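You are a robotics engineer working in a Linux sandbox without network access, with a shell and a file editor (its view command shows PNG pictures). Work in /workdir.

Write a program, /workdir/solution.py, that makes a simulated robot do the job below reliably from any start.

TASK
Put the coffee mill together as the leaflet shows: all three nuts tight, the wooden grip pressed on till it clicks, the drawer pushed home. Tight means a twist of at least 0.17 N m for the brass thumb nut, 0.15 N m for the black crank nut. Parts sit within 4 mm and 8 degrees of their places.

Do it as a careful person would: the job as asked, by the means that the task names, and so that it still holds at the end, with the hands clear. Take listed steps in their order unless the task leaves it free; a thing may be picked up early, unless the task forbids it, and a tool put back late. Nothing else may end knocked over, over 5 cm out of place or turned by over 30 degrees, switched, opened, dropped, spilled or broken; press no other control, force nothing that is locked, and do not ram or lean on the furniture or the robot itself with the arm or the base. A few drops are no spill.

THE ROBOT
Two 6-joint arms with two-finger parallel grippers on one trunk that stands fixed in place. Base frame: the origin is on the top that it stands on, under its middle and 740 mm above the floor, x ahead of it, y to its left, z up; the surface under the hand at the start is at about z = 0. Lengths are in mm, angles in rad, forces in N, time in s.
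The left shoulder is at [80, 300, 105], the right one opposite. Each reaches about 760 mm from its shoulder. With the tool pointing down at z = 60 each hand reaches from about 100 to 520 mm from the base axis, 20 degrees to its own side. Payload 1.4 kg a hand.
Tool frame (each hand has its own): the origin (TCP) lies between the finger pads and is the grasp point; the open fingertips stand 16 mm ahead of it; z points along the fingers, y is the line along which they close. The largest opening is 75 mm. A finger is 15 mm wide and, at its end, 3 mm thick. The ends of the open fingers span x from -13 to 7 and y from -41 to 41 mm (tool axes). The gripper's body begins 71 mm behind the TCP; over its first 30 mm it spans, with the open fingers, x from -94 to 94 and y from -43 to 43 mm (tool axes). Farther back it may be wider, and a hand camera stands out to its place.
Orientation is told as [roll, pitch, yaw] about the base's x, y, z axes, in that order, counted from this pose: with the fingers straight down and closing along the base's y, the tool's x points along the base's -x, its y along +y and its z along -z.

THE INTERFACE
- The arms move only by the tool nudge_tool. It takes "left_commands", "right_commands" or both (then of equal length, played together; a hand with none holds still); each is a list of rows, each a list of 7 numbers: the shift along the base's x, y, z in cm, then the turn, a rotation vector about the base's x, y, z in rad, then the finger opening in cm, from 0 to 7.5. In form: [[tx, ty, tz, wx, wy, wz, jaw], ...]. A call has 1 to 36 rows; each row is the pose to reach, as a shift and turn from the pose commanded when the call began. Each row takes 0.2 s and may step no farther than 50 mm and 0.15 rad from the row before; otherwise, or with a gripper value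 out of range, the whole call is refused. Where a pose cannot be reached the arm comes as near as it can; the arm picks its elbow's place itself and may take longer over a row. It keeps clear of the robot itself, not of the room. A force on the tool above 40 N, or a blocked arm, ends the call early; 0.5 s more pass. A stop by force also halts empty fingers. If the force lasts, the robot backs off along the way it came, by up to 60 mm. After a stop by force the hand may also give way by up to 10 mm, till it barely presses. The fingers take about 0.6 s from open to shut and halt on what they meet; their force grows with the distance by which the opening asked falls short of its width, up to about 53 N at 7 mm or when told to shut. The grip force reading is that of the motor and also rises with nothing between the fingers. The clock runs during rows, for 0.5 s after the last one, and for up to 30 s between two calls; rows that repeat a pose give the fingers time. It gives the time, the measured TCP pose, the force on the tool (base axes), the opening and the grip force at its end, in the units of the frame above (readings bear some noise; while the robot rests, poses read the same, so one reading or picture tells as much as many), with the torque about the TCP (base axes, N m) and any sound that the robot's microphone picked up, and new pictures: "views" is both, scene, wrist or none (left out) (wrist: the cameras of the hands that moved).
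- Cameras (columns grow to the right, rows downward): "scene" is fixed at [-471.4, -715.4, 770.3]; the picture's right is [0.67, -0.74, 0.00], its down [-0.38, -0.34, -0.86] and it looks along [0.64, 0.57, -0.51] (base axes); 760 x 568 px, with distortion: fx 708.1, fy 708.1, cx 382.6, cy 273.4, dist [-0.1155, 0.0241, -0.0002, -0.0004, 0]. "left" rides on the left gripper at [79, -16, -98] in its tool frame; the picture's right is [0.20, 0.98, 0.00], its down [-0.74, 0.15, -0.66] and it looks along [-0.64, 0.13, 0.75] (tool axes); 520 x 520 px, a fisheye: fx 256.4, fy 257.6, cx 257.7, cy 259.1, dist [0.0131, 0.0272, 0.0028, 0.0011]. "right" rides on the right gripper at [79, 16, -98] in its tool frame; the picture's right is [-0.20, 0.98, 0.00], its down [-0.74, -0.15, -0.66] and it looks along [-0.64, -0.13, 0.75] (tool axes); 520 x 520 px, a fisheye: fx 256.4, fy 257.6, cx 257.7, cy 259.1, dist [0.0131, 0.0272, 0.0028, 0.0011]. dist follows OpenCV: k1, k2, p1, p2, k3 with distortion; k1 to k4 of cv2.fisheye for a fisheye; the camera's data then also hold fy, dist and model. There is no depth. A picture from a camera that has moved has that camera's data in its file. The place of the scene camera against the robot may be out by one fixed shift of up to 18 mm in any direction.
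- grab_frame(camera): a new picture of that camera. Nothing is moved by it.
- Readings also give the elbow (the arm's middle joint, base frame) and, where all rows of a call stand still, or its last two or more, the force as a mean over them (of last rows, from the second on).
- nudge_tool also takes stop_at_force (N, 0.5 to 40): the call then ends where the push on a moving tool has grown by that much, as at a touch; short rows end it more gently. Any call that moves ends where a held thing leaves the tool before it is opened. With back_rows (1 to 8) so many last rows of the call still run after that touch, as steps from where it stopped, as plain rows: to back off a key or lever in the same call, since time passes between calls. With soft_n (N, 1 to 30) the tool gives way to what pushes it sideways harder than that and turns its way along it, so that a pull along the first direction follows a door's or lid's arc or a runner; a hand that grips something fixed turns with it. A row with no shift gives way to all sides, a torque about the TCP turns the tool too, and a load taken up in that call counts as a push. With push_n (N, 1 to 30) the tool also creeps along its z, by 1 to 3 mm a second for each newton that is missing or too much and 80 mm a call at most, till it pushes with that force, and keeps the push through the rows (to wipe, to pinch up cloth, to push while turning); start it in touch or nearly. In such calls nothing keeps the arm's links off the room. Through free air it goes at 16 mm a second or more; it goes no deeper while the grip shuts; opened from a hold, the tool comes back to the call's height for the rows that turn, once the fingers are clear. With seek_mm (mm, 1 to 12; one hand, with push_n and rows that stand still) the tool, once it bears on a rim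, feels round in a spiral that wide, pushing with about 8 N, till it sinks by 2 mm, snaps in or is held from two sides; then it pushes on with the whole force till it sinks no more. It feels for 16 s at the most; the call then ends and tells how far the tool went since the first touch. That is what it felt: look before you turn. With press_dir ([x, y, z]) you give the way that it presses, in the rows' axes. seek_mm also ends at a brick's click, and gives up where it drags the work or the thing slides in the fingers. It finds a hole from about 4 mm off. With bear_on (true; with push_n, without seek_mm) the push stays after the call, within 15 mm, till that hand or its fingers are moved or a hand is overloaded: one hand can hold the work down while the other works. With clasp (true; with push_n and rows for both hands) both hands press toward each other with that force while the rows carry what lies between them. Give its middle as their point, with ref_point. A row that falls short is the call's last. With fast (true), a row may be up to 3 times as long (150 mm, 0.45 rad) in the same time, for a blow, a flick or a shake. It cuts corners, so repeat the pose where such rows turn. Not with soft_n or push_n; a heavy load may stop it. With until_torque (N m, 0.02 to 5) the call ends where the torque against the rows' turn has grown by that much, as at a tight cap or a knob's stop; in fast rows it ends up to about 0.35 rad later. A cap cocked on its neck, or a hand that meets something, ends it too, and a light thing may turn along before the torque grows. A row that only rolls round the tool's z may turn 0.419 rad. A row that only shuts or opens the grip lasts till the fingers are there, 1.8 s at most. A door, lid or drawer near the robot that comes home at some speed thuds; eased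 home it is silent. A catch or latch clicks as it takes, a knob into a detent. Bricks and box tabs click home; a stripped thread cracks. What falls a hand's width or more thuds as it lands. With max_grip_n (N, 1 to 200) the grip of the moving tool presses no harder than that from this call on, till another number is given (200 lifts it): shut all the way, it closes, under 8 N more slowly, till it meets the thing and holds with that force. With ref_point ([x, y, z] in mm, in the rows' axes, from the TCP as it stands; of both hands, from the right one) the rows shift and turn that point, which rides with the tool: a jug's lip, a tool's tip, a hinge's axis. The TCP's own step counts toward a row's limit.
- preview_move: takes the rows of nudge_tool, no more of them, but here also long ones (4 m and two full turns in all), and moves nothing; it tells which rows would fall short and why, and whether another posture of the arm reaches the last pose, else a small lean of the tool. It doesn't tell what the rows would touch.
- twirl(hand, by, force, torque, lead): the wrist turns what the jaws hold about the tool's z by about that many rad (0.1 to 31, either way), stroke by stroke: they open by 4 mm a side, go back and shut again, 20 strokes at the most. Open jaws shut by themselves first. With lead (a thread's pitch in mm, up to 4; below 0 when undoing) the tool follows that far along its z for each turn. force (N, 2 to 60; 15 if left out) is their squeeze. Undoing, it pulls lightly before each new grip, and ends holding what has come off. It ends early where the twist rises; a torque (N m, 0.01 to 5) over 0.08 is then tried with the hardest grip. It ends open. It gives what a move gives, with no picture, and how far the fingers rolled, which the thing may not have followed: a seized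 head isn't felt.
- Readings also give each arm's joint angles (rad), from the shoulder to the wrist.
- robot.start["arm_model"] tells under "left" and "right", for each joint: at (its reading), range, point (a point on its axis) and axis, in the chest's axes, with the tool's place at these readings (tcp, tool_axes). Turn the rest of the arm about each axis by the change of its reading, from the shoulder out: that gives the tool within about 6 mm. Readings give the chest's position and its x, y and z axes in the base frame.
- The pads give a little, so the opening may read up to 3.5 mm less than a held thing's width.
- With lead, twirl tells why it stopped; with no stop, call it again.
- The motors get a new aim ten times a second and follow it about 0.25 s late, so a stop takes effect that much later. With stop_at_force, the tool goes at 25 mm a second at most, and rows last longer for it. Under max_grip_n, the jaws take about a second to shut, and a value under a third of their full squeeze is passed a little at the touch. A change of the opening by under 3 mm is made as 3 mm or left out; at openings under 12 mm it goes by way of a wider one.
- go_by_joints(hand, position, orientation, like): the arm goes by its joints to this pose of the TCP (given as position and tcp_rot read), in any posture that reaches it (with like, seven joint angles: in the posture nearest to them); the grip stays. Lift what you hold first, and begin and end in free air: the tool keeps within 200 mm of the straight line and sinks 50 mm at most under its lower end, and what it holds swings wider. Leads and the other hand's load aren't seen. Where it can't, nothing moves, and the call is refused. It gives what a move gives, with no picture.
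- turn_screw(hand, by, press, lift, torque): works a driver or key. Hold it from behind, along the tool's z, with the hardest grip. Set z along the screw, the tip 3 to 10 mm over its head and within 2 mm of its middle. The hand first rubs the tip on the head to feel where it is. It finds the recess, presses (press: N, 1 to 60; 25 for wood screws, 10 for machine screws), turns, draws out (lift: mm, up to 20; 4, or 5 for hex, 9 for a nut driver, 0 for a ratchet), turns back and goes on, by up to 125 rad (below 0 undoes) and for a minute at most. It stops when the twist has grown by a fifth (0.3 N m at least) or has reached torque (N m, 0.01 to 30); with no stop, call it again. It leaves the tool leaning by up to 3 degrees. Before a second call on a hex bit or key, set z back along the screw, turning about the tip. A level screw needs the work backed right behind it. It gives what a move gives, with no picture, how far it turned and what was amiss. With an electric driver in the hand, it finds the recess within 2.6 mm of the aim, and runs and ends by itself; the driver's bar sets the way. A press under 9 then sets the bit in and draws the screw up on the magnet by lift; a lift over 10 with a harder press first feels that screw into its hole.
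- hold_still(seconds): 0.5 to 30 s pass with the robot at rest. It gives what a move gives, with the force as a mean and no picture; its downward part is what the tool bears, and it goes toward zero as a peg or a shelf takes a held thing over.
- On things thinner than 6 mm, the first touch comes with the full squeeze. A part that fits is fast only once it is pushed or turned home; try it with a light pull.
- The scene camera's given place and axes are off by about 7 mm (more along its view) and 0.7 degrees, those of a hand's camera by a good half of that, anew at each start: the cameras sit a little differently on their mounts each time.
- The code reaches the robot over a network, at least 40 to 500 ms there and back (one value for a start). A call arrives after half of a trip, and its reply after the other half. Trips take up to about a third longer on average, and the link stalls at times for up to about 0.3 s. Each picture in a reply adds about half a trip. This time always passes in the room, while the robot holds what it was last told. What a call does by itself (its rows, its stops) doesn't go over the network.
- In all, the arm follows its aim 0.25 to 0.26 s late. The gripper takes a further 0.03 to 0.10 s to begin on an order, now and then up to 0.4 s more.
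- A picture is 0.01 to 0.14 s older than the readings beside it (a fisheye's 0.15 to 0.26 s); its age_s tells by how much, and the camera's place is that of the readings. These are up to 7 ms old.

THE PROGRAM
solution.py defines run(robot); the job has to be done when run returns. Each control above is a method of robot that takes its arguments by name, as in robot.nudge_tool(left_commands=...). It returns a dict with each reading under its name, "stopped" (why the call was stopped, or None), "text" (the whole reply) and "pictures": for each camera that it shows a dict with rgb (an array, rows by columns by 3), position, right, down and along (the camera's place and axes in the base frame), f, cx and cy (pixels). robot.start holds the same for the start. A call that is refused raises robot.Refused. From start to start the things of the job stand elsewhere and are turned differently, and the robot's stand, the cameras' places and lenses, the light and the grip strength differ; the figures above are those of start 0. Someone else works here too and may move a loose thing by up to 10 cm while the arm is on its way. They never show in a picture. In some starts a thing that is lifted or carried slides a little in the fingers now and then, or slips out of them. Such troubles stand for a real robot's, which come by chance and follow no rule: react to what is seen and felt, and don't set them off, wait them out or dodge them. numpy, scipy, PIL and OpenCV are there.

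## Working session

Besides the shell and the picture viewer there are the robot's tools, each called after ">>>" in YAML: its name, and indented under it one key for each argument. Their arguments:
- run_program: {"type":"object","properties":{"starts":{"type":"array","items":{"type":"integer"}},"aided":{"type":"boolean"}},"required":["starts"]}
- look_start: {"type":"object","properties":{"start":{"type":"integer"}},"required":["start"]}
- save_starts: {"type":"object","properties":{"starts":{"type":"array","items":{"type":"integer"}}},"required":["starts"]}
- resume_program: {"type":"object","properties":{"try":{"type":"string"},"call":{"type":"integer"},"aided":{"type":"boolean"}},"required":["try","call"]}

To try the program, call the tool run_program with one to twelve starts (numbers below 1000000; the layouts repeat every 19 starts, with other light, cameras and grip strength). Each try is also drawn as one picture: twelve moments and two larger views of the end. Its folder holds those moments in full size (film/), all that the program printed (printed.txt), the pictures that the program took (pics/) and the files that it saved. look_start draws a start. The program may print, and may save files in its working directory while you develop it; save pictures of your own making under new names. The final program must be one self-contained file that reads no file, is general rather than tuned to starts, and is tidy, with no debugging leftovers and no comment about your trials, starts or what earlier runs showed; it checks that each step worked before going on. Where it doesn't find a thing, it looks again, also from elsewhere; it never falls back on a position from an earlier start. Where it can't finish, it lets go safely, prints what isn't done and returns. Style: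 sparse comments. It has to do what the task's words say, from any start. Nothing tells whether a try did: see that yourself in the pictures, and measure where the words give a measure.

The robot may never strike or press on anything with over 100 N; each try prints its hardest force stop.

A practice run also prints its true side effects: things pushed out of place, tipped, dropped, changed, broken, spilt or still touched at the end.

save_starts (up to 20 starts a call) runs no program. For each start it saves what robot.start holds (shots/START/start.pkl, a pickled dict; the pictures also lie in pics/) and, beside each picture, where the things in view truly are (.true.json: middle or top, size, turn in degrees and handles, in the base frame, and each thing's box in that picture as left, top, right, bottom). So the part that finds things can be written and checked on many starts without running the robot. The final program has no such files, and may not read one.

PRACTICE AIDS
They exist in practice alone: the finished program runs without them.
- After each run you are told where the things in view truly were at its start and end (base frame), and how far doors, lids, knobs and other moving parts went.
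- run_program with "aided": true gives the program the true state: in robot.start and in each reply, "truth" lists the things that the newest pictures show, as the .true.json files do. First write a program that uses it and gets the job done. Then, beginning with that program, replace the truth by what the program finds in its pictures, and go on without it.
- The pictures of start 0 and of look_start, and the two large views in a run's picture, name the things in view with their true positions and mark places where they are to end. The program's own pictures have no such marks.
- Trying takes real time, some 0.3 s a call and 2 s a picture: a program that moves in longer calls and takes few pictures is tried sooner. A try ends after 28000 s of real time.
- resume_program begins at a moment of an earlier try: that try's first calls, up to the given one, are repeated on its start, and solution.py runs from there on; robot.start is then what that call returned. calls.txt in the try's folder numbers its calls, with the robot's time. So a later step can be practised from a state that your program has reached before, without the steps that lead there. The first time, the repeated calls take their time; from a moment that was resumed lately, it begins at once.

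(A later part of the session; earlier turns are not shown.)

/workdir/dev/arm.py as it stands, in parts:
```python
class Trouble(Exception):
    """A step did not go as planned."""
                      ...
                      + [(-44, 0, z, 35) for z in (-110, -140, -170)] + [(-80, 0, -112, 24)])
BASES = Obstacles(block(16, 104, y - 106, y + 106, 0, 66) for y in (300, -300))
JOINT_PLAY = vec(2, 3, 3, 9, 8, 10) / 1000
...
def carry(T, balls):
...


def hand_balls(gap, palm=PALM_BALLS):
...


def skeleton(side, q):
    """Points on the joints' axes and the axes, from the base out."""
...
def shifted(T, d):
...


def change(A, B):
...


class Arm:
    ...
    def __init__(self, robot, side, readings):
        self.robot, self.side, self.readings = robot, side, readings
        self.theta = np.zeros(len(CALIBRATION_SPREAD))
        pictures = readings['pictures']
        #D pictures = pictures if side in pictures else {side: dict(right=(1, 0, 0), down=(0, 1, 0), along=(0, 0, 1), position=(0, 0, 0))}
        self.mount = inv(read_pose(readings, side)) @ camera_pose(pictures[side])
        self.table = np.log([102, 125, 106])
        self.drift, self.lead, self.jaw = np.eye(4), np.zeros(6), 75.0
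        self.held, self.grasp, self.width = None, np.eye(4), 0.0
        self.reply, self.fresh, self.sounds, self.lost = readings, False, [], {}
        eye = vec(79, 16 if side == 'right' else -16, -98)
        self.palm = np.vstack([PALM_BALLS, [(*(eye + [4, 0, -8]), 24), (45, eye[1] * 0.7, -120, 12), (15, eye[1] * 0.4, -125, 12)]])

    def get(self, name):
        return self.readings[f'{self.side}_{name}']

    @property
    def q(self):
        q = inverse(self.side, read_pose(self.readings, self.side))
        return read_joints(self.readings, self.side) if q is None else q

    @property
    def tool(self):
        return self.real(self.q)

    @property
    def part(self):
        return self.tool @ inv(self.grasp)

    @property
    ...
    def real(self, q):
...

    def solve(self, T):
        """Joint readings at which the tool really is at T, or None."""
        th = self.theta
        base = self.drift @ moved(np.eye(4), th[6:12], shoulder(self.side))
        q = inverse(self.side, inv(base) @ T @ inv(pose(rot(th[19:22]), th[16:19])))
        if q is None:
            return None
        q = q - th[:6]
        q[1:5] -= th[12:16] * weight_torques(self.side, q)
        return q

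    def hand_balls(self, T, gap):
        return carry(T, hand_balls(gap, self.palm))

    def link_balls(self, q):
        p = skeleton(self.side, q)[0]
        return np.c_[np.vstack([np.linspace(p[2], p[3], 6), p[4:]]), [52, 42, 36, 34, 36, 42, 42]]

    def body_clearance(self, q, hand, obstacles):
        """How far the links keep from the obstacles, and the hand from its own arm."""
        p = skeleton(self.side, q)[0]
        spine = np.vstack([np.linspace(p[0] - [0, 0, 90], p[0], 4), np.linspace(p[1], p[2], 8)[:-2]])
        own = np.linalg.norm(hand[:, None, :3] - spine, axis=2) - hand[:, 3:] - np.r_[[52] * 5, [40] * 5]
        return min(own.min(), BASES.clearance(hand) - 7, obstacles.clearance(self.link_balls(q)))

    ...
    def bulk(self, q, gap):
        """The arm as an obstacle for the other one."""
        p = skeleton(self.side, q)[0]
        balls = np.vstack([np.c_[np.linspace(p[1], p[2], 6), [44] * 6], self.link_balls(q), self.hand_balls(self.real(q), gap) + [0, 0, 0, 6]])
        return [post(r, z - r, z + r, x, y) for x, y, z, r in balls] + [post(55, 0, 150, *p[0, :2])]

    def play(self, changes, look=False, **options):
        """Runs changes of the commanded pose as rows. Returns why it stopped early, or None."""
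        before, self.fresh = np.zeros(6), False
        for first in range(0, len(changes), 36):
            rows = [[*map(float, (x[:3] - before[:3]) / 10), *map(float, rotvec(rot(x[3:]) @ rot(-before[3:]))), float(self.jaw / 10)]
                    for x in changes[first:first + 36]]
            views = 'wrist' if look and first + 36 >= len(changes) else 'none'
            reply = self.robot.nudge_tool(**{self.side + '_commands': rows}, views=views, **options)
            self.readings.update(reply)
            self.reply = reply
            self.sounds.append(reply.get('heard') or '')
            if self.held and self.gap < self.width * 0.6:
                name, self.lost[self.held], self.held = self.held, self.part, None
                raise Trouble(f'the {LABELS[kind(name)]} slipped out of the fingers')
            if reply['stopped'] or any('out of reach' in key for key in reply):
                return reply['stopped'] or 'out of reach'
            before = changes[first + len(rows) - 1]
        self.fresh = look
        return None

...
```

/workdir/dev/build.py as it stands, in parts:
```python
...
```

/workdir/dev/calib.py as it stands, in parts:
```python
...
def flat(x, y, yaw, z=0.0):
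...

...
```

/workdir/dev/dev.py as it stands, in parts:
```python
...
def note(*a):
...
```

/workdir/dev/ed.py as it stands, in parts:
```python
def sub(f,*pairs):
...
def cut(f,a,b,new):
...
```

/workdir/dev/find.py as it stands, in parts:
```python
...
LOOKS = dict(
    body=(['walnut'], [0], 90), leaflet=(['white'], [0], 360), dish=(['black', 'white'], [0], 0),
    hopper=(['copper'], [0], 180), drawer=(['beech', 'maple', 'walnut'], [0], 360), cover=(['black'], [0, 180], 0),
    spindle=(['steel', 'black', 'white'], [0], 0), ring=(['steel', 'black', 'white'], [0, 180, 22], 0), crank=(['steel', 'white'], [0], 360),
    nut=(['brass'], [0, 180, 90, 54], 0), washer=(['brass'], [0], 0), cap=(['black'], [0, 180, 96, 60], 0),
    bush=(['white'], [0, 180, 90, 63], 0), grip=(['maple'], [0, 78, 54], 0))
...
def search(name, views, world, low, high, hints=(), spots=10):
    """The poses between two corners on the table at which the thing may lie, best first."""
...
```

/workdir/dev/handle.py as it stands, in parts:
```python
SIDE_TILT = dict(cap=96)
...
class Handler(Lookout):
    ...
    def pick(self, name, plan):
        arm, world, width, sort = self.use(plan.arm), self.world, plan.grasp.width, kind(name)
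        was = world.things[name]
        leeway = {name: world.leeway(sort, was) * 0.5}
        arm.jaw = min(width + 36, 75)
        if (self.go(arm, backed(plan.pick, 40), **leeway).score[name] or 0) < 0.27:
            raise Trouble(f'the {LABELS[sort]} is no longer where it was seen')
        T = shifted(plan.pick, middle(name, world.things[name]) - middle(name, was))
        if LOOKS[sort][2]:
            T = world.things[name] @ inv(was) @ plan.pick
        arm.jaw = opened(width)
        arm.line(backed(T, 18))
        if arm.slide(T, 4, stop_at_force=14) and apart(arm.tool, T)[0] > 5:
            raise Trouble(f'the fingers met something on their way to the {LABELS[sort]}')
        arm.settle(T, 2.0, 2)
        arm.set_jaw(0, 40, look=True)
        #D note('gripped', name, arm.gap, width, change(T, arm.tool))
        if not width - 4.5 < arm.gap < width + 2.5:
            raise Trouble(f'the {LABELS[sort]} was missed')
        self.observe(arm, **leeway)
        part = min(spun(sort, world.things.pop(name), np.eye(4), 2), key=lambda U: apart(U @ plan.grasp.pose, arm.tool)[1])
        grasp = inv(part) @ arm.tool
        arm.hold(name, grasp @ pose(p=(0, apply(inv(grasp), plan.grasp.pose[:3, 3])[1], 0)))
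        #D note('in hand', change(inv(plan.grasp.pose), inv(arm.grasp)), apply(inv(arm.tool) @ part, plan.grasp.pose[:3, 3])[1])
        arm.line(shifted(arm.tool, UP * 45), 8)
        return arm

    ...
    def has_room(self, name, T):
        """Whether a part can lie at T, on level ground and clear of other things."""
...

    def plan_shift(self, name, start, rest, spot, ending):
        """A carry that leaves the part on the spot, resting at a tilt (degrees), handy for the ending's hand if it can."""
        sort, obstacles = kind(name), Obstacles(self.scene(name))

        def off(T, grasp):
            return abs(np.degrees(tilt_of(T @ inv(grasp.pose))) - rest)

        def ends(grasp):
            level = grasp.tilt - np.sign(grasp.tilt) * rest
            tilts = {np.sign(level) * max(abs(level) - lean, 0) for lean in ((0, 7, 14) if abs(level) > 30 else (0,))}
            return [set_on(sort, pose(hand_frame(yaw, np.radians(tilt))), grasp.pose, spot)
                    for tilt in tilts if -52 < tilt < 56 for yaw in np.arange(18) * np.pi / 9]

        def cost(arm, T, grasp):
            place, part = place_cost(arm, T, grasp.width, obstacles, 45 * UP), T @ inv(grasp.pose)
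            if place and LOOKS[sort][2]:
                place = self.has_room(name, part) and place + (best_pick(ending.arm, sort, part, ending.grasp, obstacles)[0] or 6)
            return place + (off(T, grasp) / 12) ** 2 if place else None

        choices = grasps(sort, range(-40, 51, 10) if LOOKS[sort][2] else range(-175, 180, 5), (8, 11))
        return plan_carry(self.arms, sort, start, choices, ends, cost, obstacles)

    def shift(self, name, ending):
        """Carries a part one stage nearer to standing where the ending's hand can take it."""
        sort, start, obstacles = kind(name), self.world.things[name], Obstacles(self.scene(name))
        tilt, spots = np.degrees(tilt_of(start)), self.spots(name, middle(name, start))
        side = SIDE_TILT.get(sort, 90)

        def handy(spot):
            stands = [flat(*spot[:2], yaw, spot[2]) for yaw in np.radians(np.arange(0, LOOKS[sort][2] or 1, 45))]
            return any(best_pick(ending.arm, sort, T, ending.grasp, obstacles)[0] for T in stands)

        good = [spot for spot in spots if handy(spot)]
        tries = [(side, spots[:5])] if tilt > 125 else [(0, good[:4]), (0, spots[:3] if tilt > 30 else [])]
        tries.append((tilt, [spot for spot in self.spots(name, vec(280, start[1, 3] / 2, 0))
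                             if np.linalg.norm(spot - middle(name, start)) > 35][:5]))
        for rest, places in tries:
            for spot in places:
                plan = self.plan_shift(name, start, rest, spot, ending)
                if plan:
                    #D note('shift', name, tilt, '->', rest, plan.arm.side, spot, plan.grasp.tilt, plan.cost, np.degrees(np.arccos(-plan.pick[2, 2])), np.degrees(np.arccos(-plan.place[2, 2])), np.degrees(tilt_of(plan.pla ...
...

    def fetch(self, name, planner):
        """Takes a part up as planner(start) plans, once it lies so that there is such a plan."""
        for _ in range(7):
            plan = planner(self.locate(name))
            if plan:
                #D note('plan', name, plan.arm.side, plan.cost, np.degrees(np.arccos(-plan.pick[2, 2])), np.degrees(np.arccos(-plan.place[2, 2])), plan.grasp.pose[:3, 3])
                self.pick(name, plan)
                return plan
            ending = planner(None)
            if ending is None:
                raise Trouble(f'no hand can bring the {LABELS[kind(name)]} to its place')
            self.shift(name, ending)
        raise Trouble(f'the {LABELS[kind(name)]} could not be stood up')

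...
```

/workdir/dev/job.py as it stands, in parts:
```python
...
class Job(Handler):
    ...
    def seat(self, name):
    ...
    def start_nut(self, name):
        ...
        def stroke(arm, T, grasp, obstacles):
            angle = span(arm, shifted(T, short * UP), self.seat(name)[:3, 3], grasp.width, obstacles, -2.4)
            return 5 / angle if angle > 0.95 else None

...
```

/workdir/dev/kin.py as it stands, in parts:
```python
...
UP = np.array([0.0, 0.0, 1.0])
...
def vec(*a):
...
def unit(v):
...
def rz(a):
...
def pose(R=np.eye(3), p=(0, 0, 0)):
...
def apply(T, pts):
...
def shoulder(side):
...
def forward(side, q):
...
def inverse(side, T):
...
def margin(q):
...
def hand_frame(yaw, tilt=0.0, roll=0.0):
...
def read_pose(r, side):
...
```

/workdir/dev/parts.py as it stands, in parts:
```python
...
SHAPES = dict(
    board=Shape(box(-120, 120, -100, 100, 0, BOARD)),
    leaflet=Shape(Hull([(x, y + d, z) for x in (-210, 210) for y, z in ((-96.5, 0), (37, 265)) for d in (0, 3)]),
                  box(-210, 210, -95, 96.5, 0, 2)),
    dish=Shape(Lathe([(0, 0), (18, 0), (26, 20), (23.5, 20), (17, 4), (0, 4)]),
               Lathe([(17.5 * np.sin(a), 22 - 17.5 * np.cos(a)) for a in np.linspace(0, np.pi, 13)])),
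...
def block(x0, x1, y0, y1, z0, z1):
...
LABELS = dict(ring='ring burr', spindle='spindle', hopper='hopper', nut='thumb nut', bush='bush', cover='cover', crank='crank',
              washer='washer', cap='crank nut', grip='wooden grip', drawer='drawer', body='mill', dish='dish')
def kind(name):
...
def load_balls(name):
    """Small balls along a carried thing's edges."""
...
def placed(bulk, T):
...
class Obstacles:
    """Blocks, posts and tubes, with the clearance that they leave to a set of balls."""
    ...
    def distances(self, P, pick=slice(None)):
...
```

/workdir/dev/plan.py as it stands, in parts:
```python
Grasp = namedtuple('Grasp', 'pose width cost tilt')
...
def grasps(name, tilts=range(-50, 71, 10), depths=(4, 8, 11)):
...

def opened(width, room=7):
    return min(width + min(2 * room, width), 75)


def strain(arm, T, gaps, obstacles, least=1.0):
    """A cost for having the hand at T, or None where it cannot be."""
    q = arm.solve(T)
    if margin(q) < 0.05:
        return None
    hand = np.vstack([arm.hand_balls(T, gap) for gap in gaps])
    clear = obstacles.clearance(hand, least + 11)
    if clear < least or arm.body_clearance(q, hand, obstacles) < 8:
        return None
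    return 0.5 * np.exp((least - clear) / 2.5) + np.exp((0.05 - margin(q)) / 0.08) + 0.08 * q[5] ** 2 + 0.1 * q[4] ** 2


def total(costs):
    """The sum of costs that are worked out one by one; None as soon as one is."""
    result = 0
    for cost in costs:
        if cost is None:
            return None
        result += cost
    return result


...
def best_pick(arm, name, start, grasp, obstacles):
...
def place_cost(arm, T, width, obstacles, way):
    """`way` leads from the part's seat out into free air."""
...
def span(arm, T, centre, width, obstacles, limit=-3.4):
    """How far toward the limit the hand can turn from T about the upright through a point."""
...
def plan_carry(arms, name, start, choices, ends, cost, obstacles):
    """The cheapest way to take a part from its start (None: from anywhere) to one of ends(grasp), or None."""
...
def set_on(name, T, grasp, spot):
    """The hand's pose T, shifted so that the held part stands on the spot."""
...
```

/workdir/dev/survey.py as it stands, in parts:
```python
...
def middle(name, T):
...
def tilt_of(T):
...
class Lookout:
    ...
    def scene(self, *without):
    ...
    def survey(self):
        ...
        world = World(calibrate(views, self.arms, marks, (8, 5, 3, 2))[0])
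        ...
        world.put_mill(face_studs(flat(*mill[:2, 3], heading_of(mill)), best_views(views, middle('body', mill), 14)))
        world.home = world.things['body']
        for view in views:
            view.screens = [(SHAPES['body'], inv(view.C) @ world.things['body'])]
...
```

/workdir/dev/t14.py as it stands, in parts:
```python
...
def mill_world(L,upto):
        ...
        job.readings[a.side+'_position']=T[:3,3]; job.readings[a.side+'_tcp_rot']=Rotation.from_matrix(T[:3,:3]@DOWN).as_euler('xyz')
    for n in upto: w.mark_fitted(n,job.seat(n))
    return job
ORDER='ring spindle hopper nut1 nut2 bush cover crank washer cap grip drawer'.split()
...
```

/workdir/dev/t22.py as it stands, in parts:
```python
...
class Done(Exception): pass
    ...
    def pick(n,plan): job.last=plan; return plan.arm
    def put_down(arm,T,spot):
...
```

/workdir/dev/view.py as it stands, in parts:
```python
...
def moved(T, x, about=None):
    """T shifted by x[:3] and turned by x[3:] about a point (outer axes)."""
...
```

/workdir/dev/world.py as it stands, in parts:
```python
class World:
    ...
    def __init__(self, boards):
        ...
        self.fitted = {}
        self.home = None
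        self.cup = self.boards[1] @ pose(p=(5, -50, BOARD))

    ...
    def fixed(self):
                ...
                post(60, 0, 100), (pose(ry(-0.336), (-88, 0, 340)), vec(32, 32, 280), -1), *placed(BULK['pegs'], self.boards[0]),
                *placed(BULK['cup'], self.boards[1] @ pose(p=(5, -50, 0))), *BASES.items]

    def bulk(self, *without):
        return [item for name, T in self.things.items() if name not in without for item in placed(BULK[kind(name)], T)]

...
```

```bash
cd /workdir/dev; (./py t22.py ring spindle hopper nut1 nut2 bush cover washer cap grip 0 1 2 3 4 5 6 7 8 9 > /tmp/a.txt & ./py t22.py ring spindle hopper nut1 nut2 bush cover washer cap grip 10 11 12 13 14 15 16 17 18 > /tmp/b.txt; wait); cat /tmp/a.txt /tmp/b.txt | awk '{k=$2; $2=""; a[k]=a[k] " |" $0} END{for(k in a) print k ":" a[k]}' | sed 's/ tilt//g; s/  */ /g; s/ [0-3]s / /g'
```

```text
spindle: |0 l 0.6 20/19 |1 l 1.0 20/19 |2 l 0.8 10/10 |3 l 0.7 9/10 |4 l 0.6 10/10 |5 l 0.6 20/19 |6 l 0.5 20/19 |7 l 0.8 10/10 |8 l 0.6 20/19 |9 l 0.9 20/19 |10 l 0.5 20/19 |11 l 0.7 20/19 |12 l 0.6 21/19 |13 l 0.5 20/19 |14 l 0.6 20/19 |15 l 0.7 20/19 |16 l 0.6 20/19 |17 l 0.9 10/10 |18 l 0.8 10/10 1s
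cap: |0 r 4.7 29/29 8s |1 r>96(96)@[195 -80] r>96(96)@[255 -95] l 7.3 35/59 21s |2 l>0(0)@[210 -80] l 4.3 29/29 17s |3 r 5.2 40/40 5s |4 l 5.3 30/29 12s |5 r 5.4 40/40 7s |6 r>96(96)@[ 240 -132] r 6.2 35/59 8s |7 r 6.1 48/50 5s |8 r 5.1 41/40 8s |9 r 4.8 41/40 9s |10 r 4.9 29/29 5s |11 r 4.6 37/40 4s |12 l 4.7 30/29 7s |13 l 7.1 36/59 |14 r>96(96)@[ 210 -143] r 7.3 26/70 16s |15 r>96(96)@[ 195 -154] r 7.0 25/70 16s |16 r 5.1 39/40 10s |17 r 4.8 29/29 7s |18 r 5.1 39/40 6s
washer: |0 r 2.9 29/29 |1 r 3.6 39/40 |2 r 2.9 30/29 |3 r 2.7 30/29 |4 r 2.9 39/40 |5 r 2.8 39/40 |6 r 2.6 30/29 |7 r 3.0 40/40 |8 r 2.9 40/40 |9 r 2.9 30/29 |10 r 3.1 40/40 |11 r 2.9 30/29 |12 r 3.1 40/40 |13 r 2.9 39/40 |14 r 2.8 30/29 |15 r 2.7 30/29 |16 r 2.9 29/29 |17 r 2.6 30/29 |18 r 2.9 39/40 1s
hopper: |0 l 0.9 19/19 |1 l 1.4 30/29 |2 l 1.6 30/29 |3 l 0.8 20/19 |4 l 1.5 24/29 |5 l 1.2 30/29 |6 l 1.4 30/29 |7 l 1.3 30/29 |8 l 1.2 24/29 |9 l 1.2 20/19 |10 l 1.8 25/29 |11 l 1.0 29/29 |12 l 1.5 23/29 |13 l 1.3 29/29 |14 l 2.0 23/29 |15 l 1.4 29/29 |16 l 1.2 30/29 |17 l 1.2 20/19 |18 l 0.9 20/19 0s
bush: |0 r>90(104)@[330 194] l>0(13)@[345 209] l 3.8 29/29 11s |1 l 4.7 30/29 4s |2 l 5.2 31/29 4s |3 r 4.7 39/40 7s |4 l 3.2 9/10 7s |5 r 5.2 39/40 5s |6 l 4.5 29/29 4s |7 FAIL the bush lies where it cannot be taken 10s |8 l 5.3 39/40 6s |9 l 5.0 40/40 |10 r 4.3 29/29 5s |11 r 4.7 29/29 |12 l 6.3 20/19 4s |13 l 4.6 30/29 5s |14 l 4.8 30/29 8s |15 r>0(14)@[165 -49] r 4.8 40/40 9s |16 l 5.1 39/40 5s |17 r 4.5 40/40 5s |18 r 5.8 40/40 6s
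ring: |0 l 1.8 9/10 |1 FAIL the ring burr lies where it cannot be taken 16s |2 l 2.2 0/0 |3 l 2.1 9/10 |4 l 2.7 7/29 |5 l 2.0 10/10 |6 l 1.8 9/10 |7 l 3.2 4/19 |8 l 1.9 9/10 |9 l 2.7 10/10 |10 l 1.9 9/10 |11 l 1.8 9/10 |12 l 1.7 10/10 |13 l 1.9 10/10 |14 l 2.3 0/0 |15 l 2.4 9/10 |16 l 2.0 10/10 |17 l 2.0 9/10 |18 l 1.7 9/10 1s
nut1: |0 r 3.6 10/10 8s |1 l>90(104)@[300 309] l>0(14)@[405 399] l 3.1 10/10 19s |2 l 4.2 5/10 4s |3 l 3.6 7/10 9s |4 l 4.0 8/10 10s |5 l 3.9 19/19 10s |6 l 3.8 10/10 12s |7 l 3.1 9/10 12s |8 l 3.4 10/10 7s |9 l 3.1 9/10 13s |10 r 4.2 9/10 8s |11 l 3.4 6/10 8s |12 l 3.3 10/10 7s |13 r 6.4 41/40 |14 r>90(97)@[ 210 -188] r 8.3 29/59 10s |15 r 4.2 19/19 11s |16 l 3.3 9/10 11s |17 r 3.4 20/19 6s |18 l 5.6 29/29 5s
cover: |0 r 1.9 20/19 |1 l 1.7 20/19 |2 l 1.7 20/19 |3 l 2.0 19/19 |4 l 1.8 20/19 |5 l 2.1 20/19 |6 l 2.1 20/19 |7 l 1.7 20/19 |8 r 2.0 30/29 |9 l 1.8 19/19 |10 r 1.9 30/29 |11 l 1.8 19/19 |12 l 1.9 20/19 |13 l 1.8 19/19 |14 l 2.1 19/19 |15 r 1.8 29/29 |16 l 2.0 20/19 |17 r 1.9 20/19 |18 l 2.2 19/19 2s
nut2: |0 l 3.6 21/19 9s |1 l 3.6 20/19 7s |2 l 3.9 19/19 7s |3 l 4.3 20/19 11s |4 l 3.4 20/19 15s |5 l 3.9 20/19 12s |6 r 5.1 19/19 4s |7 l 3.7 19/19 8s |8 r>90(89)@[180 -66] r>90(90)@[ 165 -126] l>0(7)@[165 -81] l 3.4 19/19 32s |9 r 6.6 17/19 5s |10 r 5.2 26/29 |11 l 5.8 27/29 5s |12 l 3.7 19/19 6s |13 l 5.1 30/29 5s |14 l 3.6 20/19 16s |15 r 4.1 19/19 9s |16 r>90(89)@[150 -96] r>90(90)@[150 -36] r>90(89)@[ 150 -126] r>90(89)@[150 -36] r>90(89)@[ 150 -126] r>90(89)@[150 -36] r>90(89)@[ 150 -126] FAIL the thumb nut could not be stood up 98s |17 l 3.7 20/19 10s |18 l 3.1 10/10 13s
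grip: |0 r 2.4 28/50 |1 r 1.8 38/40 |2 l 2.7 36/40 |3 r 2.2 26/29 |4 l 4.1 8/50 |5 r 4.0 19/59 |6 FAIL the wooden grip lies where it cannot be taken 4s |7 r 1.2 30/29 |8 r 2.7 28/50 |9 r>78(77)@[165 -80] r 3.9 38/40 8s |10 r 1.0 30/29 |11 r 3.5 17/59 |12 r 1.0 28/29 |13 r>0(14)@[ 195 -137] r 1.1 29/29 5s |14 FAIL the wooden grip lies where it cannot be taken 7s |15 r 1.5 39/40 |16 l>78(77)@[225 -81] l 4.1 38/40 8s |17 r>78(78)@[ 240 -144] r 2.1 37/40 4s |18 r>0(13)@[ 270 -100] l 1.0 29/29 5s
```

```bash
cd /workdir/dev; cat > t23.py <<'E'
from t14 import *
from collections import Counter
for a in sys.argv[1:]:
    L,name=a.split(':'); L=int(L); job=mill_world(L,ORDER[:ORDER.index(name)]); w=job.world; T=w.things[name]; sort=kind(name)
    items=job.scene(name); ob=Obstacles(items); m=middle(name,T)
    near=sorted((round(float(np.linalg.norm(middle(n,U)[:2]-m[:2]))),n) for n,U in w.things.items() if n!=name)[:3]
    print(L,name,m,'tilt',np.degrees(tilt_of(T)).round(),'axis heading',np.degrees(np.arctan2(T[1,2],T[0,2])).round(),near,[apply(inv(b),m)[:2].round() for b in w.boards])
    for arm in job.arms:
        ok=[(g.tilt,round(c,1)) for g in grasps(sort,range(-175,180,5),(8,11)) for c in [best_pick(arm,sort,T,g,ob)[0]] if c]
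        print('   ',arm.side,sorted(dict(ok).items()))
E
./py t23.py 1:ring 6:grip 14:grip 7:bush 16:nut2 8:nut2 1:cap
```

```text
1 ring [153.53 269.37  15.65] tilt 1.0 axis heading 37.0 [(80, 'spindle'), (144, 'hopper'), (161, 'drawer')] [array([-380.,  -75.]), array([ 81., -74.])]
    right []
    left []
6 grip [ 121.73 -229.9    13.13] tilt 78.0 axis heading 115.0 [(230, 'dish'), (315, 'crank'), (334, 'nut1')] [array([  68., -155.]), array([ 526., -174.])]
    right []
    left []
14 grip [ 139.06 -281.21   13.44] tilt 79.0 axis heading 93.0 [(258, 'dish'), (340, 'crank'), (359, 'nut1')] [array([ 123., -138.]), array([ 584., -150.])]
    right []
    left []
7 bush [300.03  88.87  10.41] tilt 62.0 axis heading -142.0 [(59, 'cap'), (68, 'nut1'), (81, 'body')] [array([-151.,  -32.]), array([311., -33.])]
    right []
    left []
16 nut2 [171.   -53.78  12.38] tilt 90.0 axis heading 178.0 [(115, 'cover'), (119, 'grip'), (150, 'cap')] [array([ -58., -118.]), array([ 411., -117.])]
    right [(-120, np.float64(1.2)), (-115, np.float64(0.8)), (-110, np.float64(0.5)), (-105, np.float64(0.4)), (-100, np.float64(0.4)), (-95, np.float64(0.4)), (-90, np.float64(0.5)), (-85, np.float64(0.5)), (-80, np.float64(1.4)), (80, np.float64(1.5)), (85, np.float64(1.1)), (90, np.float64(1.2)), (95, np.float64(1.5)), (100, np.float64(2.1)), (105, np.float64(3.2)), (110, np.float64(4.5))]
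    left [(-110, np.float64(1.2)), (-105, np.float64(1.1)), (-100, np.float64(0.8)), (-95, np.float64(0.6)), (-90, np.float64(0.6)), (-85, np.float64(0.5)), (-80, np.float64(0.6)), (-75, np.float64(2.1)), (-70, np.float64(2.1)), (80, np.float64(1.7)), (85, np.float64(1.4)), (90, np.float64(1.6)), (95, np.float64(2.0)), (100, np.float64(2.8)), (105, np.float64(4.3))]
8 nut2 [ 454.46 -139.45   12.  ] tilt 90.0 axis heading -2.0 [(56, 'crank'), (112, 'cover'), (129, 'washer')] [array([ 28., 115.]), array([491., 114.])]
    right [(90, np.float64(1.4)), (95, np.float64(0.6)), (100, np.float64(0.3)), (105, np.float64(0.3)), (110, np.float64(0.3)), (115, np.float64(0.3)), (120, np.float64(0.3)), (125, np.float64(0.3)), (130, np.float64(0.4))]
    left [(125, np.float64(3.8)), (130, np.float64(3.8)), (135, np.float64(4.0))]
1 cap [ 356.61 -138.58   14.03] tilt 97.0 axis heading 4.0 [(172, 'dish'), (215, 'grip'), (233, 'nut1')] [array([ 28., 128.]), array([491., 126.])]
    right [(105, np.float64(0.8)), (110, np.float64(0.1)), (115, np.float64(0.1)), (120, np.float64(0.1)), (125, np.float64(0.1)), (130, np.float64(0.2)), (135, np.float64(0.2)), (140, np.float64(0.2)), (145, np.float64(1.3))]
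    left [(-135, np.float64(3.5)), (-130, np.float64(3.4)), (-125, np.float64(3.4)), (-120, np.float64(3.6)), (-115, np.float64(3.9)), (-110, np.float64(4.5)), (-105, np.float64(5.6)), (110, np.float64(2.6)), (115, np.float64(2.5)), (120, np.float64(2.5)), (125, np.float64(2.2)), (130, np.float64(1.9)), (135, np.float64(1.9)), (140, np.float64(2.0)), (145, np.float64(3.0))]
```

```bash
cd /workdir/dev; cat > x4.py <<'E'
def run(robot):
    import re
    T0 = read_pose(robot.start, 'left')
    def row(T, jaw=0):
        x = change(T0, T); return [*map(float, x[:3] / 10), *map(float, x[3:]), jaw]
    out = open('probe.txt', 'w')
    def probe(tag, R, a, b):
        r = robot.preview_move(left_commands=[row(pose(R, (250, 180, 130))), row(pose(R, a)), row(pose(R, b))])
        m = re.search(r'row (\d): (.*?); short by ([\d.]+) mm and ([\d.]+)', r['text'])
        print(tag, a, b, m and (m.group(1), m.group(2), m.group(4), np.round(np.array(b) - unit(np.subtract(b, a)) * float(m.group(3)))), file=out, flush=True)
    for z in (18, 35, 50, 62, 72, 82, 92, 105):
        probe('x', hand_frame(-np.pi / 2), (200, 208, z), (60, 208, z))
    for z in (18, 35, 50, 62, 72, 82, 92, 105):
        probe('y', hand_frame(0), (85, 120, z), (85, 240, z))
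    for y in (190, 200, 230, 260, 300):
        probe('x90', hand_frame(-np.pi / 2), (200, y, 18), (60, y, 18))
        probe('x0', hand_frame(0), (260, y, 18), (60, y, 18))
        probe('x-t', hand_frame(0, -0.3), (260, y, 18), (60, y, 18))
        probe('x180', hand_frame(-2.0), (200, y, 18), (60, y, 18))
    for x in (30, 60, 100, 110, 120):
        probe('y', hand_frame(0), (x, 130, 18), (x, 240, 18))
        probe('y-90', hand_frame(-np.pi/2), (x, 110, 18), (x, 240, 18))
E
python build.py dev x4.py
```

```text
2573 lines
```

>>> run_program:
  starts: [6]
  aided: true

```text
start 6: the program ran to its end; ended at 15 s after 46 calls; force stops 0; side effects: none; picture: runs/038_start6/film.png
truly, at the start (base frame, mm): coffee mill body middle [280.0, 89.0, 49.0], turned -94.0 degrees; ring burr middle [240.0, 224.0, 16.0], turned -89.0 degrees; burr spindle middle [239.0, 294.0, 64.0], turned -89.0 degrees; copper hopper middle [351.0, 266.0, 34.0], turned -89.0 degrees; spindle bush middle [218.0, -49.0, 17.0], turned -16.0 degrees; hopper cover middle [277.0, -110.0, 15.0], turned -90.0 degrees; mill crank middle [364.0, -213.0, 21.0], turned -66.0 degrees; brass washer middle [280.0, -245.0, 18.0], turned -90.0 degrees; grounds drawer middle [261.0, 371.0, 31.0], turned -89.0 degrees; brass thumb nut middle [269.0, -26.0, 10.0], turned -37.0 degrees; brass thumb nut middle [215.0, -135.0, 18.0], turned -90.0 degrees; black crank nut middle [427.0, -133.0, 12.0], turned -28.0 degrees; wooden crank grip middle [126.0, -227.0, 13.0], turned 34.0 degrees; table football ball middle [313.0, -361.0, 22.0], turned 76.0 degrees; small ball dish middle [313.0, -361.0, 10.0], turned -104.0 degrees; burr board middle [289.0, 300.0, 17.0], turned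 -89.0 degrees
truly, at the end (base frame, mm): coffee mill body middle [280.0, 89.0, 49.0], turned -94.0 degrees; ring burr middle [240.0, 224.0, 16.0], turned -89.0 degrees; burr spindle middle [239.0, 294.0, 64.0], turned -89.0 degrees; copper hopper middle [351.0, 266.0, 34.0], turned -89.0 degrees; spindle bush middle [218.0, -49.0, 17.0], turned -16.0 degrees; hopper cover middle [277.0, -110.0, 15.0], turned -90.0 degrees; mill crank middle [364.0, -213.0, 21.0], turned -66.0 degrees; brass washer middle [280.0, -245.0, 18.0], turned -90.0 degrees; grounds drawer middle [261.0, 371.0, 31.0], turned -89.0 degrees; brass thumb nut middle [269.0, -26.0, 10.0], turned -37.0 degrees; brass thumb nut middle [215.0, -135.0, 18.0], turned -90.0 degrees; black crank nut middle [427.0, -133.0, 12.0], turned -28.0 degrees; wooden crank grip middle [126.0, -227.0, 13.0], turned 34.0 degrees; table football ball middle [313.0, -361.0, 22.0], turned 76.0 degrees; small ball dish middle [313.0, -361.0, 10.0], turned -104.0 degrees; burr board middle [289.0, 300.0, 17.0], turned -89.0 degrees
```

```bash
cd /workdir/dev; cut -c1-210 ../runs/038*/probe.txt
```

```text
x (200, 208, 18) (60, 208, 18) ('3', "the arm would meet the robot's body", '0.0', array([157., 208.,  18.]))
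x (200, 208, 35) (60, 208, 35) ('3', "the arm would meet the robot's body", '0.0', array([151., 208.,  35.]))
x (200, 208, 50) (60, 208, 50) ('3', "the arm would meet the robot's body", '0.0', array([145., 208.,  50.]))
x (200, 208, 62) (60, 208, 62) ('3', "the arm would meet the robot's body", '0.0', array([143., 208.,  62.]))
x (200, 208, 72) (60, 208, 72) ('3', "the arm would meet the robot's body", '0.0', array([141., 208.,  72.]))
x (200, 208, 82) (60, 208, 82) ('3', "the arm would meet the robot's body", '0.0', array([120., 208.,  82.]))
x (200, 208, 92) (60, 208, 92) ('3', "the arm would meet the robot's body", '0.0', array([106., 208.,  92.]))
x (200, 208, 105) (60, 208, 105) ('3', "the arm would meet the robot's body", '0.0', array([ 91., 208., 105.]))
y (85, 120, 18) (85, 240, 18) ('3', "the arm would meet the robot's body", '0.0', array([ 85., 133.,  18.]))
y (85, 120, 35) (85, 240, 35) ('3', "the arm would meet the robot's body", '0.0', array([ 85., 140.,  35.]))
y (85, 120, 50) (85, 240, 50) ('3', "the arm would meet the robot's body", '0.0', array([ 85., 145.,  50.]))
y (85, 120, 62) (85, 240, 62) ('3', "the arm would meet the robot's body", '0.0', array([ 85., 147.,  62.]))
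y (85, 120, 72) (85, 240, 72) ('3', "the arm would meet the robot's body", '0.0', array([ 85., 149.,  72.]))
y (85, 120, 82) (85, 240, 82) ('3', "the arm would meet the robot's body", '0.0', array([ 85., 181.,  82.]))
y (85, 120, 92) (85, 240, 92) ('3', "the arm would meet the robot's body", '0.0', array([ 85., 185.,  92.]))
y (85, 120, 105) (85, 240, 105) ('3', "the arm would meet the robot's body", '0.0', array([ 85., 190., 105.]))
x90 (200, 190, 18) (60, 190, 18) ('3', "the arm would meet the robot's body", '0.0', array([147., 190.,  18.]))
x0 (260, 190, 18) (60, 190, 18) ('3', "the arm would meet the robot's body", '0.0', array([113., 190.,  18.]))
x-t (260, 190, 18) (60, 190, 18) ('3', "the arm would meet the robot's body", '0.0', array([109., 190.,  18.]))
x180 (200, 190, 18) (60, 190, 18) ('3', "the arm would meet the robot's body", '0.0', array([155., 190.,  18.]))
x90 (200, 200, 18) (60, 200, 18) ('3', "the arm would meet the robot's body", '0.0', array([154., 200.,  18.]))
x0 (260, 200, 18) (60, 200, 18) ('3', "the arm would meet the robot's body", '0.0', array([120., 200.,  18.]))
x-t (260, 200, 18) (60, 200, 18) ('3', "the arm would meet the robot's body", '0.0', array([108., 200.,  18.]))
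x180 (200, 200, 18) (60, 200, 18) ('3', "the arm would meet the robot's body", '0.0', array([156., 200.,  18.]))
x90 (200, 230, 18) (60, 230, 18) ('3', "the arm would meet the robot's body", '0.0', array([161., 230.,  18.]))
x0 (260, 230, 18) (60, 230, 18) ('3', "the arm would meet the robot's body", '0.0', array([131., 230.,  18.]))
x-t (260, 230, 18) (60, 230, 18) ('3', "the arm would meet the robot's body", '0.0', array([111., 230.,  18.]))
x180 (200, 230, 18) (60, 230, 18) ('3', "the arm would meet the robot's body", '0.0', array([173., 230.,  18.]))
x90 (200, 260, 18) (60, 260, 18) ('3', "the arm would meet the robot's body", '0.0', array([176., 260.,  18.]))
x0 (260, 260, 18) (60, 260, 18) ('3', "the arm would meet the robot's body", '0.0', array([183., 260.,  18.]))
x-t (260, 260, 18) (60, 260, 18) ('3', "the arm would meet the robot's body", '0.0', array([134., 260.,  18.]))
x180 (200, 260, 18) (60, 260, 18) ('3', "the arm would meet the robot's body", '0.0', array([185., 260.,  18.]))
x90 (200, 300, 18) (60, 300, 18) ('3', "the arm would meet the robot's body", '0.0', array([187., 300.,  18.]))
x0 (260, 300, 18) (60, 300, 18) ('3', "the arm would meet the robot's body", '0.0', array([224., 300.,  18.]))
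x-t (260, 300, 18) (60, 300, 18) ('3', "the arm would meet the robot's body", '0.0', array([190., 300.,  18.]))
x180 (200, 300, 18) (60, 300, 18) ('2', "the arm would meet the robot's body", '0.0', array([ 69., 300.,  18.]))
y (30, 130, 18) (30, 240, 18) ('2', "the arm would meet the robot's body", '0.0', array([ 30., 182.,  18.]))
y-90 (30, 110, 18) (30, 240, 18) ('2', "the arm would meet the robot's body", '0.0', array([ 30., 196.,  18.]))
y (60, 130, 18) (60, 240, 18) ('2', "the arm would meet the robot's body", '0.0', array([ 60., 220.,  18.]))
y-90 (60, 110, 18) (60, 240, 18) ('2', "the arm would meet the robot's body", '0.0', array([ 60., 213.,  18.]))
y (100, 130, 18) (100, 240, 18) ('3', "the arm would meet the robot's body", '0.0', array([100., 144.,  18.]))
y-90 (100, 110, 18) (100, 240, 18) ('3', "the arm would meet the robot's body", '0.0', array([100., 139.,  18.]))
y (110, 130, 18) (110, 240, 18) ('3', "the arm would meet the robot's body", '0.0', array([110., 162.,  18.]))
y-90 (110, 110, 18) (110, 240, 18) ('3', "the arm would meet the robot's body", '0.0', array([110., 144.,  18.]))
y (120, 130, 18) (120, 240, 18) ('3', "the arm would meet the robot's body", '0.0', array([120., 200.,  18.]))
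y-90 (120, 110, 18) (120, 240, 18) ('3', "the arm would meet the robot's body", '0.0', array([120., 148.,  18.]))
```

```bash
cd /workdir/dev; cat > t24.py <<'E'
from t14 import *
import re
job=mill_world(6,[]); arm=job.arms[1]
B=Obstacles([block(24,96,200,400,0,60)])
for l in open(glob.glob('../runs/038*/probe.txt')[0]):
    if "('3'" not in l: continue
    tag=l.split()[0]; p=vec(*map(float,re.findall(r'array\(\[(.*?)\]',l)[0].split(',')))
    R={'x':hand_frame(-np.pi/2),'y':hand_frame(0),'x90':hand_frame(-np.pi/2),'x0':hand_frame(0),'x-t':hand_frame(0,-.3),'x180':hand_frame(-2.),'y-90':hand_frame(-np.pi/2)}[tag]
    T=pose(R,p); q=inverse('left',T); hand=arm.hand_balls(T,75); s=skeleton('left',q)[0]
    spine = np.vstack([np.linspace(s[0] - [0, 0, 90], s[0], 4), np.linspace(s[1], s[2], 8)[:-2]])
    own = np.linalg.norm(hand[:, None, :3] - spine, axis=2) - hand[:, 3:] - np.r_[[52] * 5, [40] * 5]
    i,j=np.unravel_index(own.argmin(),own.shape); d=B.distances(hand[:,:3])[0]-hand[:,3]
    print(tag,p,'box %.0f'%d.min(),'own %.0f'%own.min(),hand_balls(75,arm.palm)[i].round(),j,'margin %.2f'%margin(q))
E
./py t24.py
```

```text
x [157. 208.  18.] box 3 own -4 [  83.  -16. -106.   24.] 4 margin 0.47
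x [151. 208.  35.] box 4 own -2 [  83.  -16. -106.   24.] 4 margin 0.50
x [145. 208.  50.] box 5 own 2 [  83.  -16. -106.   24.] 4 margin 0.43
x [143. 208.  62.] box 5 own 7 [  83.  -16. -106.   24.] 5 margin 0.37
x [141. 208.  72.] box 4 own 10 [  83.  -16. -106.   24.] 6 margin 0.33
x [120. 208.  82.] box 6 own -7 [  83.  -16. -106.   24.] 6 margin 0.26
x [106. 208.  92.] box 16 own -13 [  83.  -16. -106.   24.] 6 margin 0.21
x [ 91. 208. 105.] box 29 own -13 [  83.  -16. -106.   24.] 7 margin 0.15
y [ 85. 133.  18.] box 8 own 35 [ -4.  48. -84.  16.] 4 margin 0.51
y [ 85. 140.  35.] box 9 own 29 [ -4.  48. -84.  16.] 4 margin 0.52
y [ 85. 145.  50.] box 10 own 24 [ -2.  52. -59.  11.] 4 margin 0.44
y [ 85. 147.  62.] box 10 own 24 [ -2.  52. -59.  11.] 4 margin 0.39
y [ 85. 149.  72.] box 10 own 24 [ -1.  50. -47.  10.] 4 margin 0.34
y [ 85. 181.  82.] box 6 own -2 [ -1.  50. -47.  10.] 4 margin 0.24
y [ 85. 185.  92.] box 16 own -2 [  1.  47. -36.   8.] 4 margin 0.19
y [ 85. 190. 105.] box 29 own -2 [  4.  43. -17.   4.] 4 margin 0.13
x90 [147. 190.  18.] box 2 own -11 [  83.  -16. -106.   24.] 4 margin 0.49
x0 [113. 190.  18.] box 8 own -4 [ -4.  48. -84.  16.] 4 margin 0.41
x-t [109. 190.  18.] box 2 own 12 [ -4.  48. -84.  16.] 4 margin 0.49
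x180 [155. 190.  18.] box 0 own 18 [ -4. -48. -84.  16.] 4 margin 0.47
x90 [154. 200.  18.] box -0 own -6 [  83.  -16. -106.   24.] 4 margin 0.48
x0 [120. 200.  18.] box 15 own -5 [ -4.  48. -84.  16.] 4 margin 0.40
x-t [108. 200.  18.] box 1 own 5 [ -4.  48. -84.  16.] 4 margin 0.47
x180 [156. 200.  18.] box -3 own 10 [ -4. -48. -84.  16.] 4 margin 0.45
x90 [161. 230.  18.] box 6 own 3 [ -4. -48. -84.  16.] 4 margin 0.42
x0 [131. 230.  18.] box 26 own -9 [ -4.  48. -84.  16.] 4 margin 0.38
x-t [111. 230.  18.] box 4 own -4 [ -4.  48. -84.  16.] 4 margin 0.43
x180 [173. 230.  18.] box 2 own -1 [ -4. -48. -84.  16.] 4 margin 0.40
x90 [176. 260.  18.] box 21 own -7 [ -4. -48. -84.  16.] 4 margin 0.40
x0 [183. 260.  18.] box 40 own -18 [  83.  -16. -106.   24.] 4 margin 0.48
x-t [134. 260.  18.] box 27 own -11 [  83.  -16. -106.   24.] 4 margin 0.45
x180 [185. 260.  18.] box 12 own -5 [-14. -48. -84.  16.] 4 margin 0.37
x90 [187. 300.  18.] box 32 own -8 [ -4. -48. -84.  16.] 4 margin 0.38
x0 [224. 300.  18.] box 54 own -10 [  83.  -16. -106.   24.] 4 margin 0.60
x-t [190. 300.  18.] box 72 own -1 [  83.  -16. -106.   24.] 5 margin 0.46
y [100. 144.  18.] box -0 own 29 [ -4.  48. -84.  16.] 4 margin 0.50
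y-90 [100. 139.  18.] box 40 own -11 [  83.  -16. -106.   24.] 4 margin 0.60
y [110. 162.  18.] box 5 own 17 [ -4.  48. -84.  16.] 4 margin 0.47
y-90 [110. 144.  18.] box 40 own -12 [  83.  -16. -106.   24.] 4 margin 0.59
y [120. 200.  18.] box 15 own -5 [ -4.  48. -84.  16.] 4 margin 0.40
y-90 [120. 148.  18.] box 40 own -10 [  83.  -16. -106.   24.] 4 margin 0.59
```

```bash
cd /workdir/dev; cat > /tmp/e.py <<'E'
from ed import *
sub('arm.py',("BASES = Obstacles(block(16, 104, y - 106, y + 106, 0, 66) for y in (300, -300))","BASES = Obstacles(block(22, 98, y - 102, y + 102, 0, 62) for y in (-300, 300))"))
cut('arm.py','    def body_clearance(self','    def bulk(self','''    def body_clearance(self, q, balls, obstacles):
        """How far the links keep from the obstacles, and balls that ride with the hand from the robot itself."""
        p, hand = skeleton(self.side, q)[0], carry(forward(self.side, q), balls)
        spine = np.vstack([np.linspace(p[0] - [0, 0, 90], p[0], 4), np.linspace(p[1], p[2], 8)[:-2]])
        own = np.linalg.norm(hand[:, None, :3] - spine, axis=2) - hand[:, 3:] - np.r_[[44] * 5, [34] * 5]
        return min(own.min(), BASES.clearance(hand), obstacles.clearance(self.link_balls(q)))

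    def clearance(self, q, obstacles):
        balls = hand_balls(self.gap if self.held else self.jaw, self.palm)
        if self.held:
            balls = np.vstack([balls, carry(inv(self.grasp), load_balls(kind(self.held)))])
        return min(obstacles.clearance(carry(self.real(q), balls)), self.body_clearance(q, balls, obstacles))

''')
sub('arm.py',("""    def hand_balls(self, T, gap):
        return carry(T, hand_balls(gap, self.palm))

""",""),("self.hand_balls(self.real(q), gap) + [0, 0, 0, 6]])","hand])"),
("        p = skeleton(self.side, q)[0]\n        balls = np.vstack([np.c_","        p, hand = skeleton(self.side, q)[0], carry(self.real(q), hand_balls(gap, self.palm)) + [0, 0, 0, 6]\n        balls = np.vstack([np.c_"),
("""        base = self.drift @ moved(np.eye(4), th[6:12], shoulder(self.side))
        q = inverse(self.side, inv(base) @ T""","""        q = inverse(self.side, inv(self.drift @ self.base) @ T"""),
("""    @property
    def tool(self):""","""    @property
    def base(self):
        return moved(np.eye(4), self.theta[6:12], shoulder(self.side))

    @property
    def tool(self):"""),
("""            if reply['stopped'] or any('out of reach' in key for key in reply):
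""","""            if "robot's body" in reply['text']:
                self.barred.append(self.q)
            if reply['stopped'] or any('out of reach' in key for key in reply):
"""),
("self.reply, self.fresh, self.sounds, self.lost = readings, False, [], {}","self.reply, self.fresh, self.sounds, self.lost, self.barred = readings, False, [], {}, []"))
cut('plan.py','def strain(arm','def total(','''def strain(arm, T, gaps, obstacles, least=1.0):
    """A cost for having the hand at T, or None where it cannot be."""
    q = arm.solve(T)
    if margin(q) < 0.05 or any(np.abs(q - barred).max() < 0.13 for barred in arm.barred):
        return None
    balls = np.vstack([hand_balls(gap, arm.palm) for gap in gaps])
    clear = obstacles.clearance(carry(T, balls), least + 11)
    own = arm.body_clearance(q, balls, obstacles) if clear > least else 0
    if own < 8:
        return None
    tight = 0.5 * np.exp((least - clear) / 2.5) + 2 * np.exp((8 - own) / 6) + np.exp((0.05 - margin(q)) / 0.08)
    return tight + 0.08 * q[5] ** 2 + 0.1 * q[4] ** 2


''')
sub('plan.py',("def opened(width",'''def rough_grasps(name, start):
    """Holds across a part's middle from any side: good enough to lift it out of a tight place."""
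    shape, found = SHAPES[name], []
    for yaw in np.arange(12) * np.pi / 6:
        for tilt in (0, 0.45, -0.45):
            R = start[:3, :3].T @ hand_frame(yaw, tilt)
            across = (shape.corners - shape.middle) @ R[:, 1]
            point = shape.middle + R[:, 1] * (across.max() + across.min()) / 2
            found += [Grasp(pose(R, point - depth * R[:, 2]), np.ptp(across), np.ptp(across) / 4, None) for depth in (8, 11)]
    return sorted((g for g in found if g.width < 62), key=lambda g: g.cost)


def opened(width'''))
sub('world.py',("self.home = None\n","self.home, self.bases = None, BASES.items\n"),("*BASES.items]","*self.bases]"))
sub('survey.py',("        world.home = world.things['body']\n","        world.home, world.bases = world.things['body'], [placed([item], arm.base)[0] for item, arm in zip(BASES.items, self.arms)]\n"))
sub('t14.py',("    for n in upto:","    w.bases=[placed([item], arm.base)[0] for item, arm in zip(BASES.items, job.arms)]\n    for n in upto:"))
sub('handle.py',("if not width - 4.5 < arm.gap < width + 2.5:","if not (width - 4.5 if plan.grasp.tilt is not None else 0.4 * width) < arm.gap < width + 2.5:"))
cut('handle.py','    def plan_shift(self','    def fetch(self','''    def plan_shift(self, name, start, rest, spot, ending):
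        """A carry that leaves the part on the spot, resting at a tilt (degrees), handy for the next hand if it can."""
        sort, obstacles = kind(name), Obstacles(self.scene(name))
        righting = [(arm, grasp) for arm in self.arms for grasp in grasps(sort, (-50, 50), (11,))]

        def ends(grasp):
            level = grasp.tilt - np.sign(grasp.tilt) * rest
            tilts = {np.sign(level) * max(abs(level) - lean, 0) for lean in ((0, 7, 14) if abs(level) > 30 else (0,))}
            return [set_on(sort, pose(hand_frame(yaw, np.radians(tilt))), grasp.pose, spot)
                    for tilt in tilts if -52 < tilt < 56 for yaw in np.arange(18) * np.pi / 9]

        def cost(arm, T, grasp):
            place, part = place_cost(arm, T, grasp.width, obstacles, 45 * UP), T @ inv(grasp.pose)
            if place and (LOOKS[sort][2] or rest > 30):
                following = [ending[:2]] if LOOKS[sort][2] else righting
                place = self.has_room(name, part) and place + min(best_pick(a, sort, part, g, obstacles)[0] or 8 for a, g in following)
            return place + ((np.degrees(tilt_of(part)) - rest) / 12) ** 2 if place else None

        choices = grasps(sort, range(-40, 51, 10) if LOOKS[sort][2] else range(-175, 180, 5), (8, 11))
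        return plan_carry(self.arms, sort, start, choices, ends, cost, obstacles)

    def plan_lift_out(self, name, start, spot):
        sort, obstacles = kind(name), Obstacles(self.scene(name))

        def ends(grasp):
            return [set_on(sort, pose(rz(yaw)) @ start @ grasp.pose, grasp.pose, spot) for yaw in np.arange(12) * np.pi / 6]

        def cost(arm, T, grasp):
            return place_cost(arm, T, grasp.width, obstacles, 45 * UP) if self.has_room(name, T @ inv(grasp.pose)) else None

        return plan_carry(self.arms, sort, start, rough_grasps(sort, start), ends, cost, obstacles)

    def shift(self, name, ending):
        """Carries a part one stage nearer to standing where the ending's hand can take it."""
        sort, start, obstacles = kind(name), self.world.things[name], Obstacles(self.scene(name))
        tilt, here = np.degrees(tilt_of(start)), middle(name, start)
        spots = self.spots(name, here)
        open_ground = [spot for spot in self.spots(name, vec(330, here[1] / 2, 0)) if np.linalg.norm(spot - here) > 35]

        def handy(spot):
            stands = [flat(*spot[:2], yaw, spot[2]) for yaw in np.radians(np.arange(0, LOOKS[sort][2] or 1, 45))]
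            return any(best_pick(ending.arm, sort, T, ending.grasp, obstacles)[0] for T in stands)

        def plans():
            if tilt < 125:
                yield from ((self.plan_shift(name, start, 0, spot, ending), spot) for spot in spots if handy(spot))
            if 30 < tilt < 125:
                yield from ((self.plan_shift(name, start, 0, spot, ending), spot) for spot in spots + open_ground[:4] if not handy(spot))
            for rest in [SIDE_TILT.get(sort, 90)] * (tilt > 125) + [tilt]:
                found = [(self.plan_shift(name, start, rest, spot, ending), spot) for spot in open_ground[:5]]
                yield from sorted((f for f in found if f[0]), key=lambda f: f[0].cost)
            yield from ((self.plan_lift_out(name, start, spot), spot) for spot in open_ground[:4])

        for plan, spot in plans():
            if plan:
                #D note('shift', name, tilt, '->', plan.arm.side, spot, plan.grasp.tilt, plan.cost, np.degrees(np.arccos(-plan.pick[2, 2])), np.degrees(np.arccos(-plan.place[2, 2])), np.degrees(tilt_of(plan.place @ inv(plan.grasp.pose))))
                return self.put_down(self.pick(name, plan), plan.place, spot)
        raise Trouble(f'the {LABELS[sort]} lies where it cannot be taken')

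''')
sub('handle.py',("[SIDE_TILT.get(sort, 90)] * (tilt > 125) + [tilt]","[SIDE_TILT.get(sort, 90), tilt] if tilt > 125 else [tilt]"))
sub('job.py',("return 5 / angle if angle > 0.95 else None","return 5 / angle if angle > 0.95 and abs(grasp.tilt) <= 50 else None"),
("            angle = span(arm, shifted(T, short * UP), self.seat(name)[:3, 3], grasp.width, obstacles, -2.4)\n            return 5 / angle if angle > 0.95 and abs(grasp.tilt) <= 50 else None",
"            angle = abs(grasp.tilt) <= 50 and span(arm, shifted(T, short * UP), self.seat(name)[:3, 3], grasp.width, obstacles, -2.4)\n            return 5 / angle if angle > 0.95 else None"))
E
./py /tmp/e.py; grep -n "arm.hand_balls\|self.hand_balls" *.py | grep -v "^t"; cat > dry <<'E'
#!/bin/bash
(./py t22.py "$@" 0 2 4 6 8 10 12 14 16 18 > /tmp/a.txt 2>&1 & ./py t22.py "$@" 1 3 5 7 9 11 13 15 17 > /tmp/b.txt 2>&1; wait); cat /tmp/a.txt /tmp/b.txt | sort -s -n -k1,1 | awk '{k=$2; $2=""; a[k]=a[k] " |" $0} END{for(k in a) print k ":" a[k]}' | sed 's/ tilt//g; s/  */ /g; s/ [0-9]s / /g; s/|[0-9]* [lr] [0-5]\.[0-9] [0-4]\?[0-9]\/[0-4]\?[0-9] \([0-9]*s \)\?//g'
E
chmod +x dry; time ./dry
```

```text
Still running in the background as job /tmp/bash_jobs.1000/e7c6213443b2 (pid 7111).
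```

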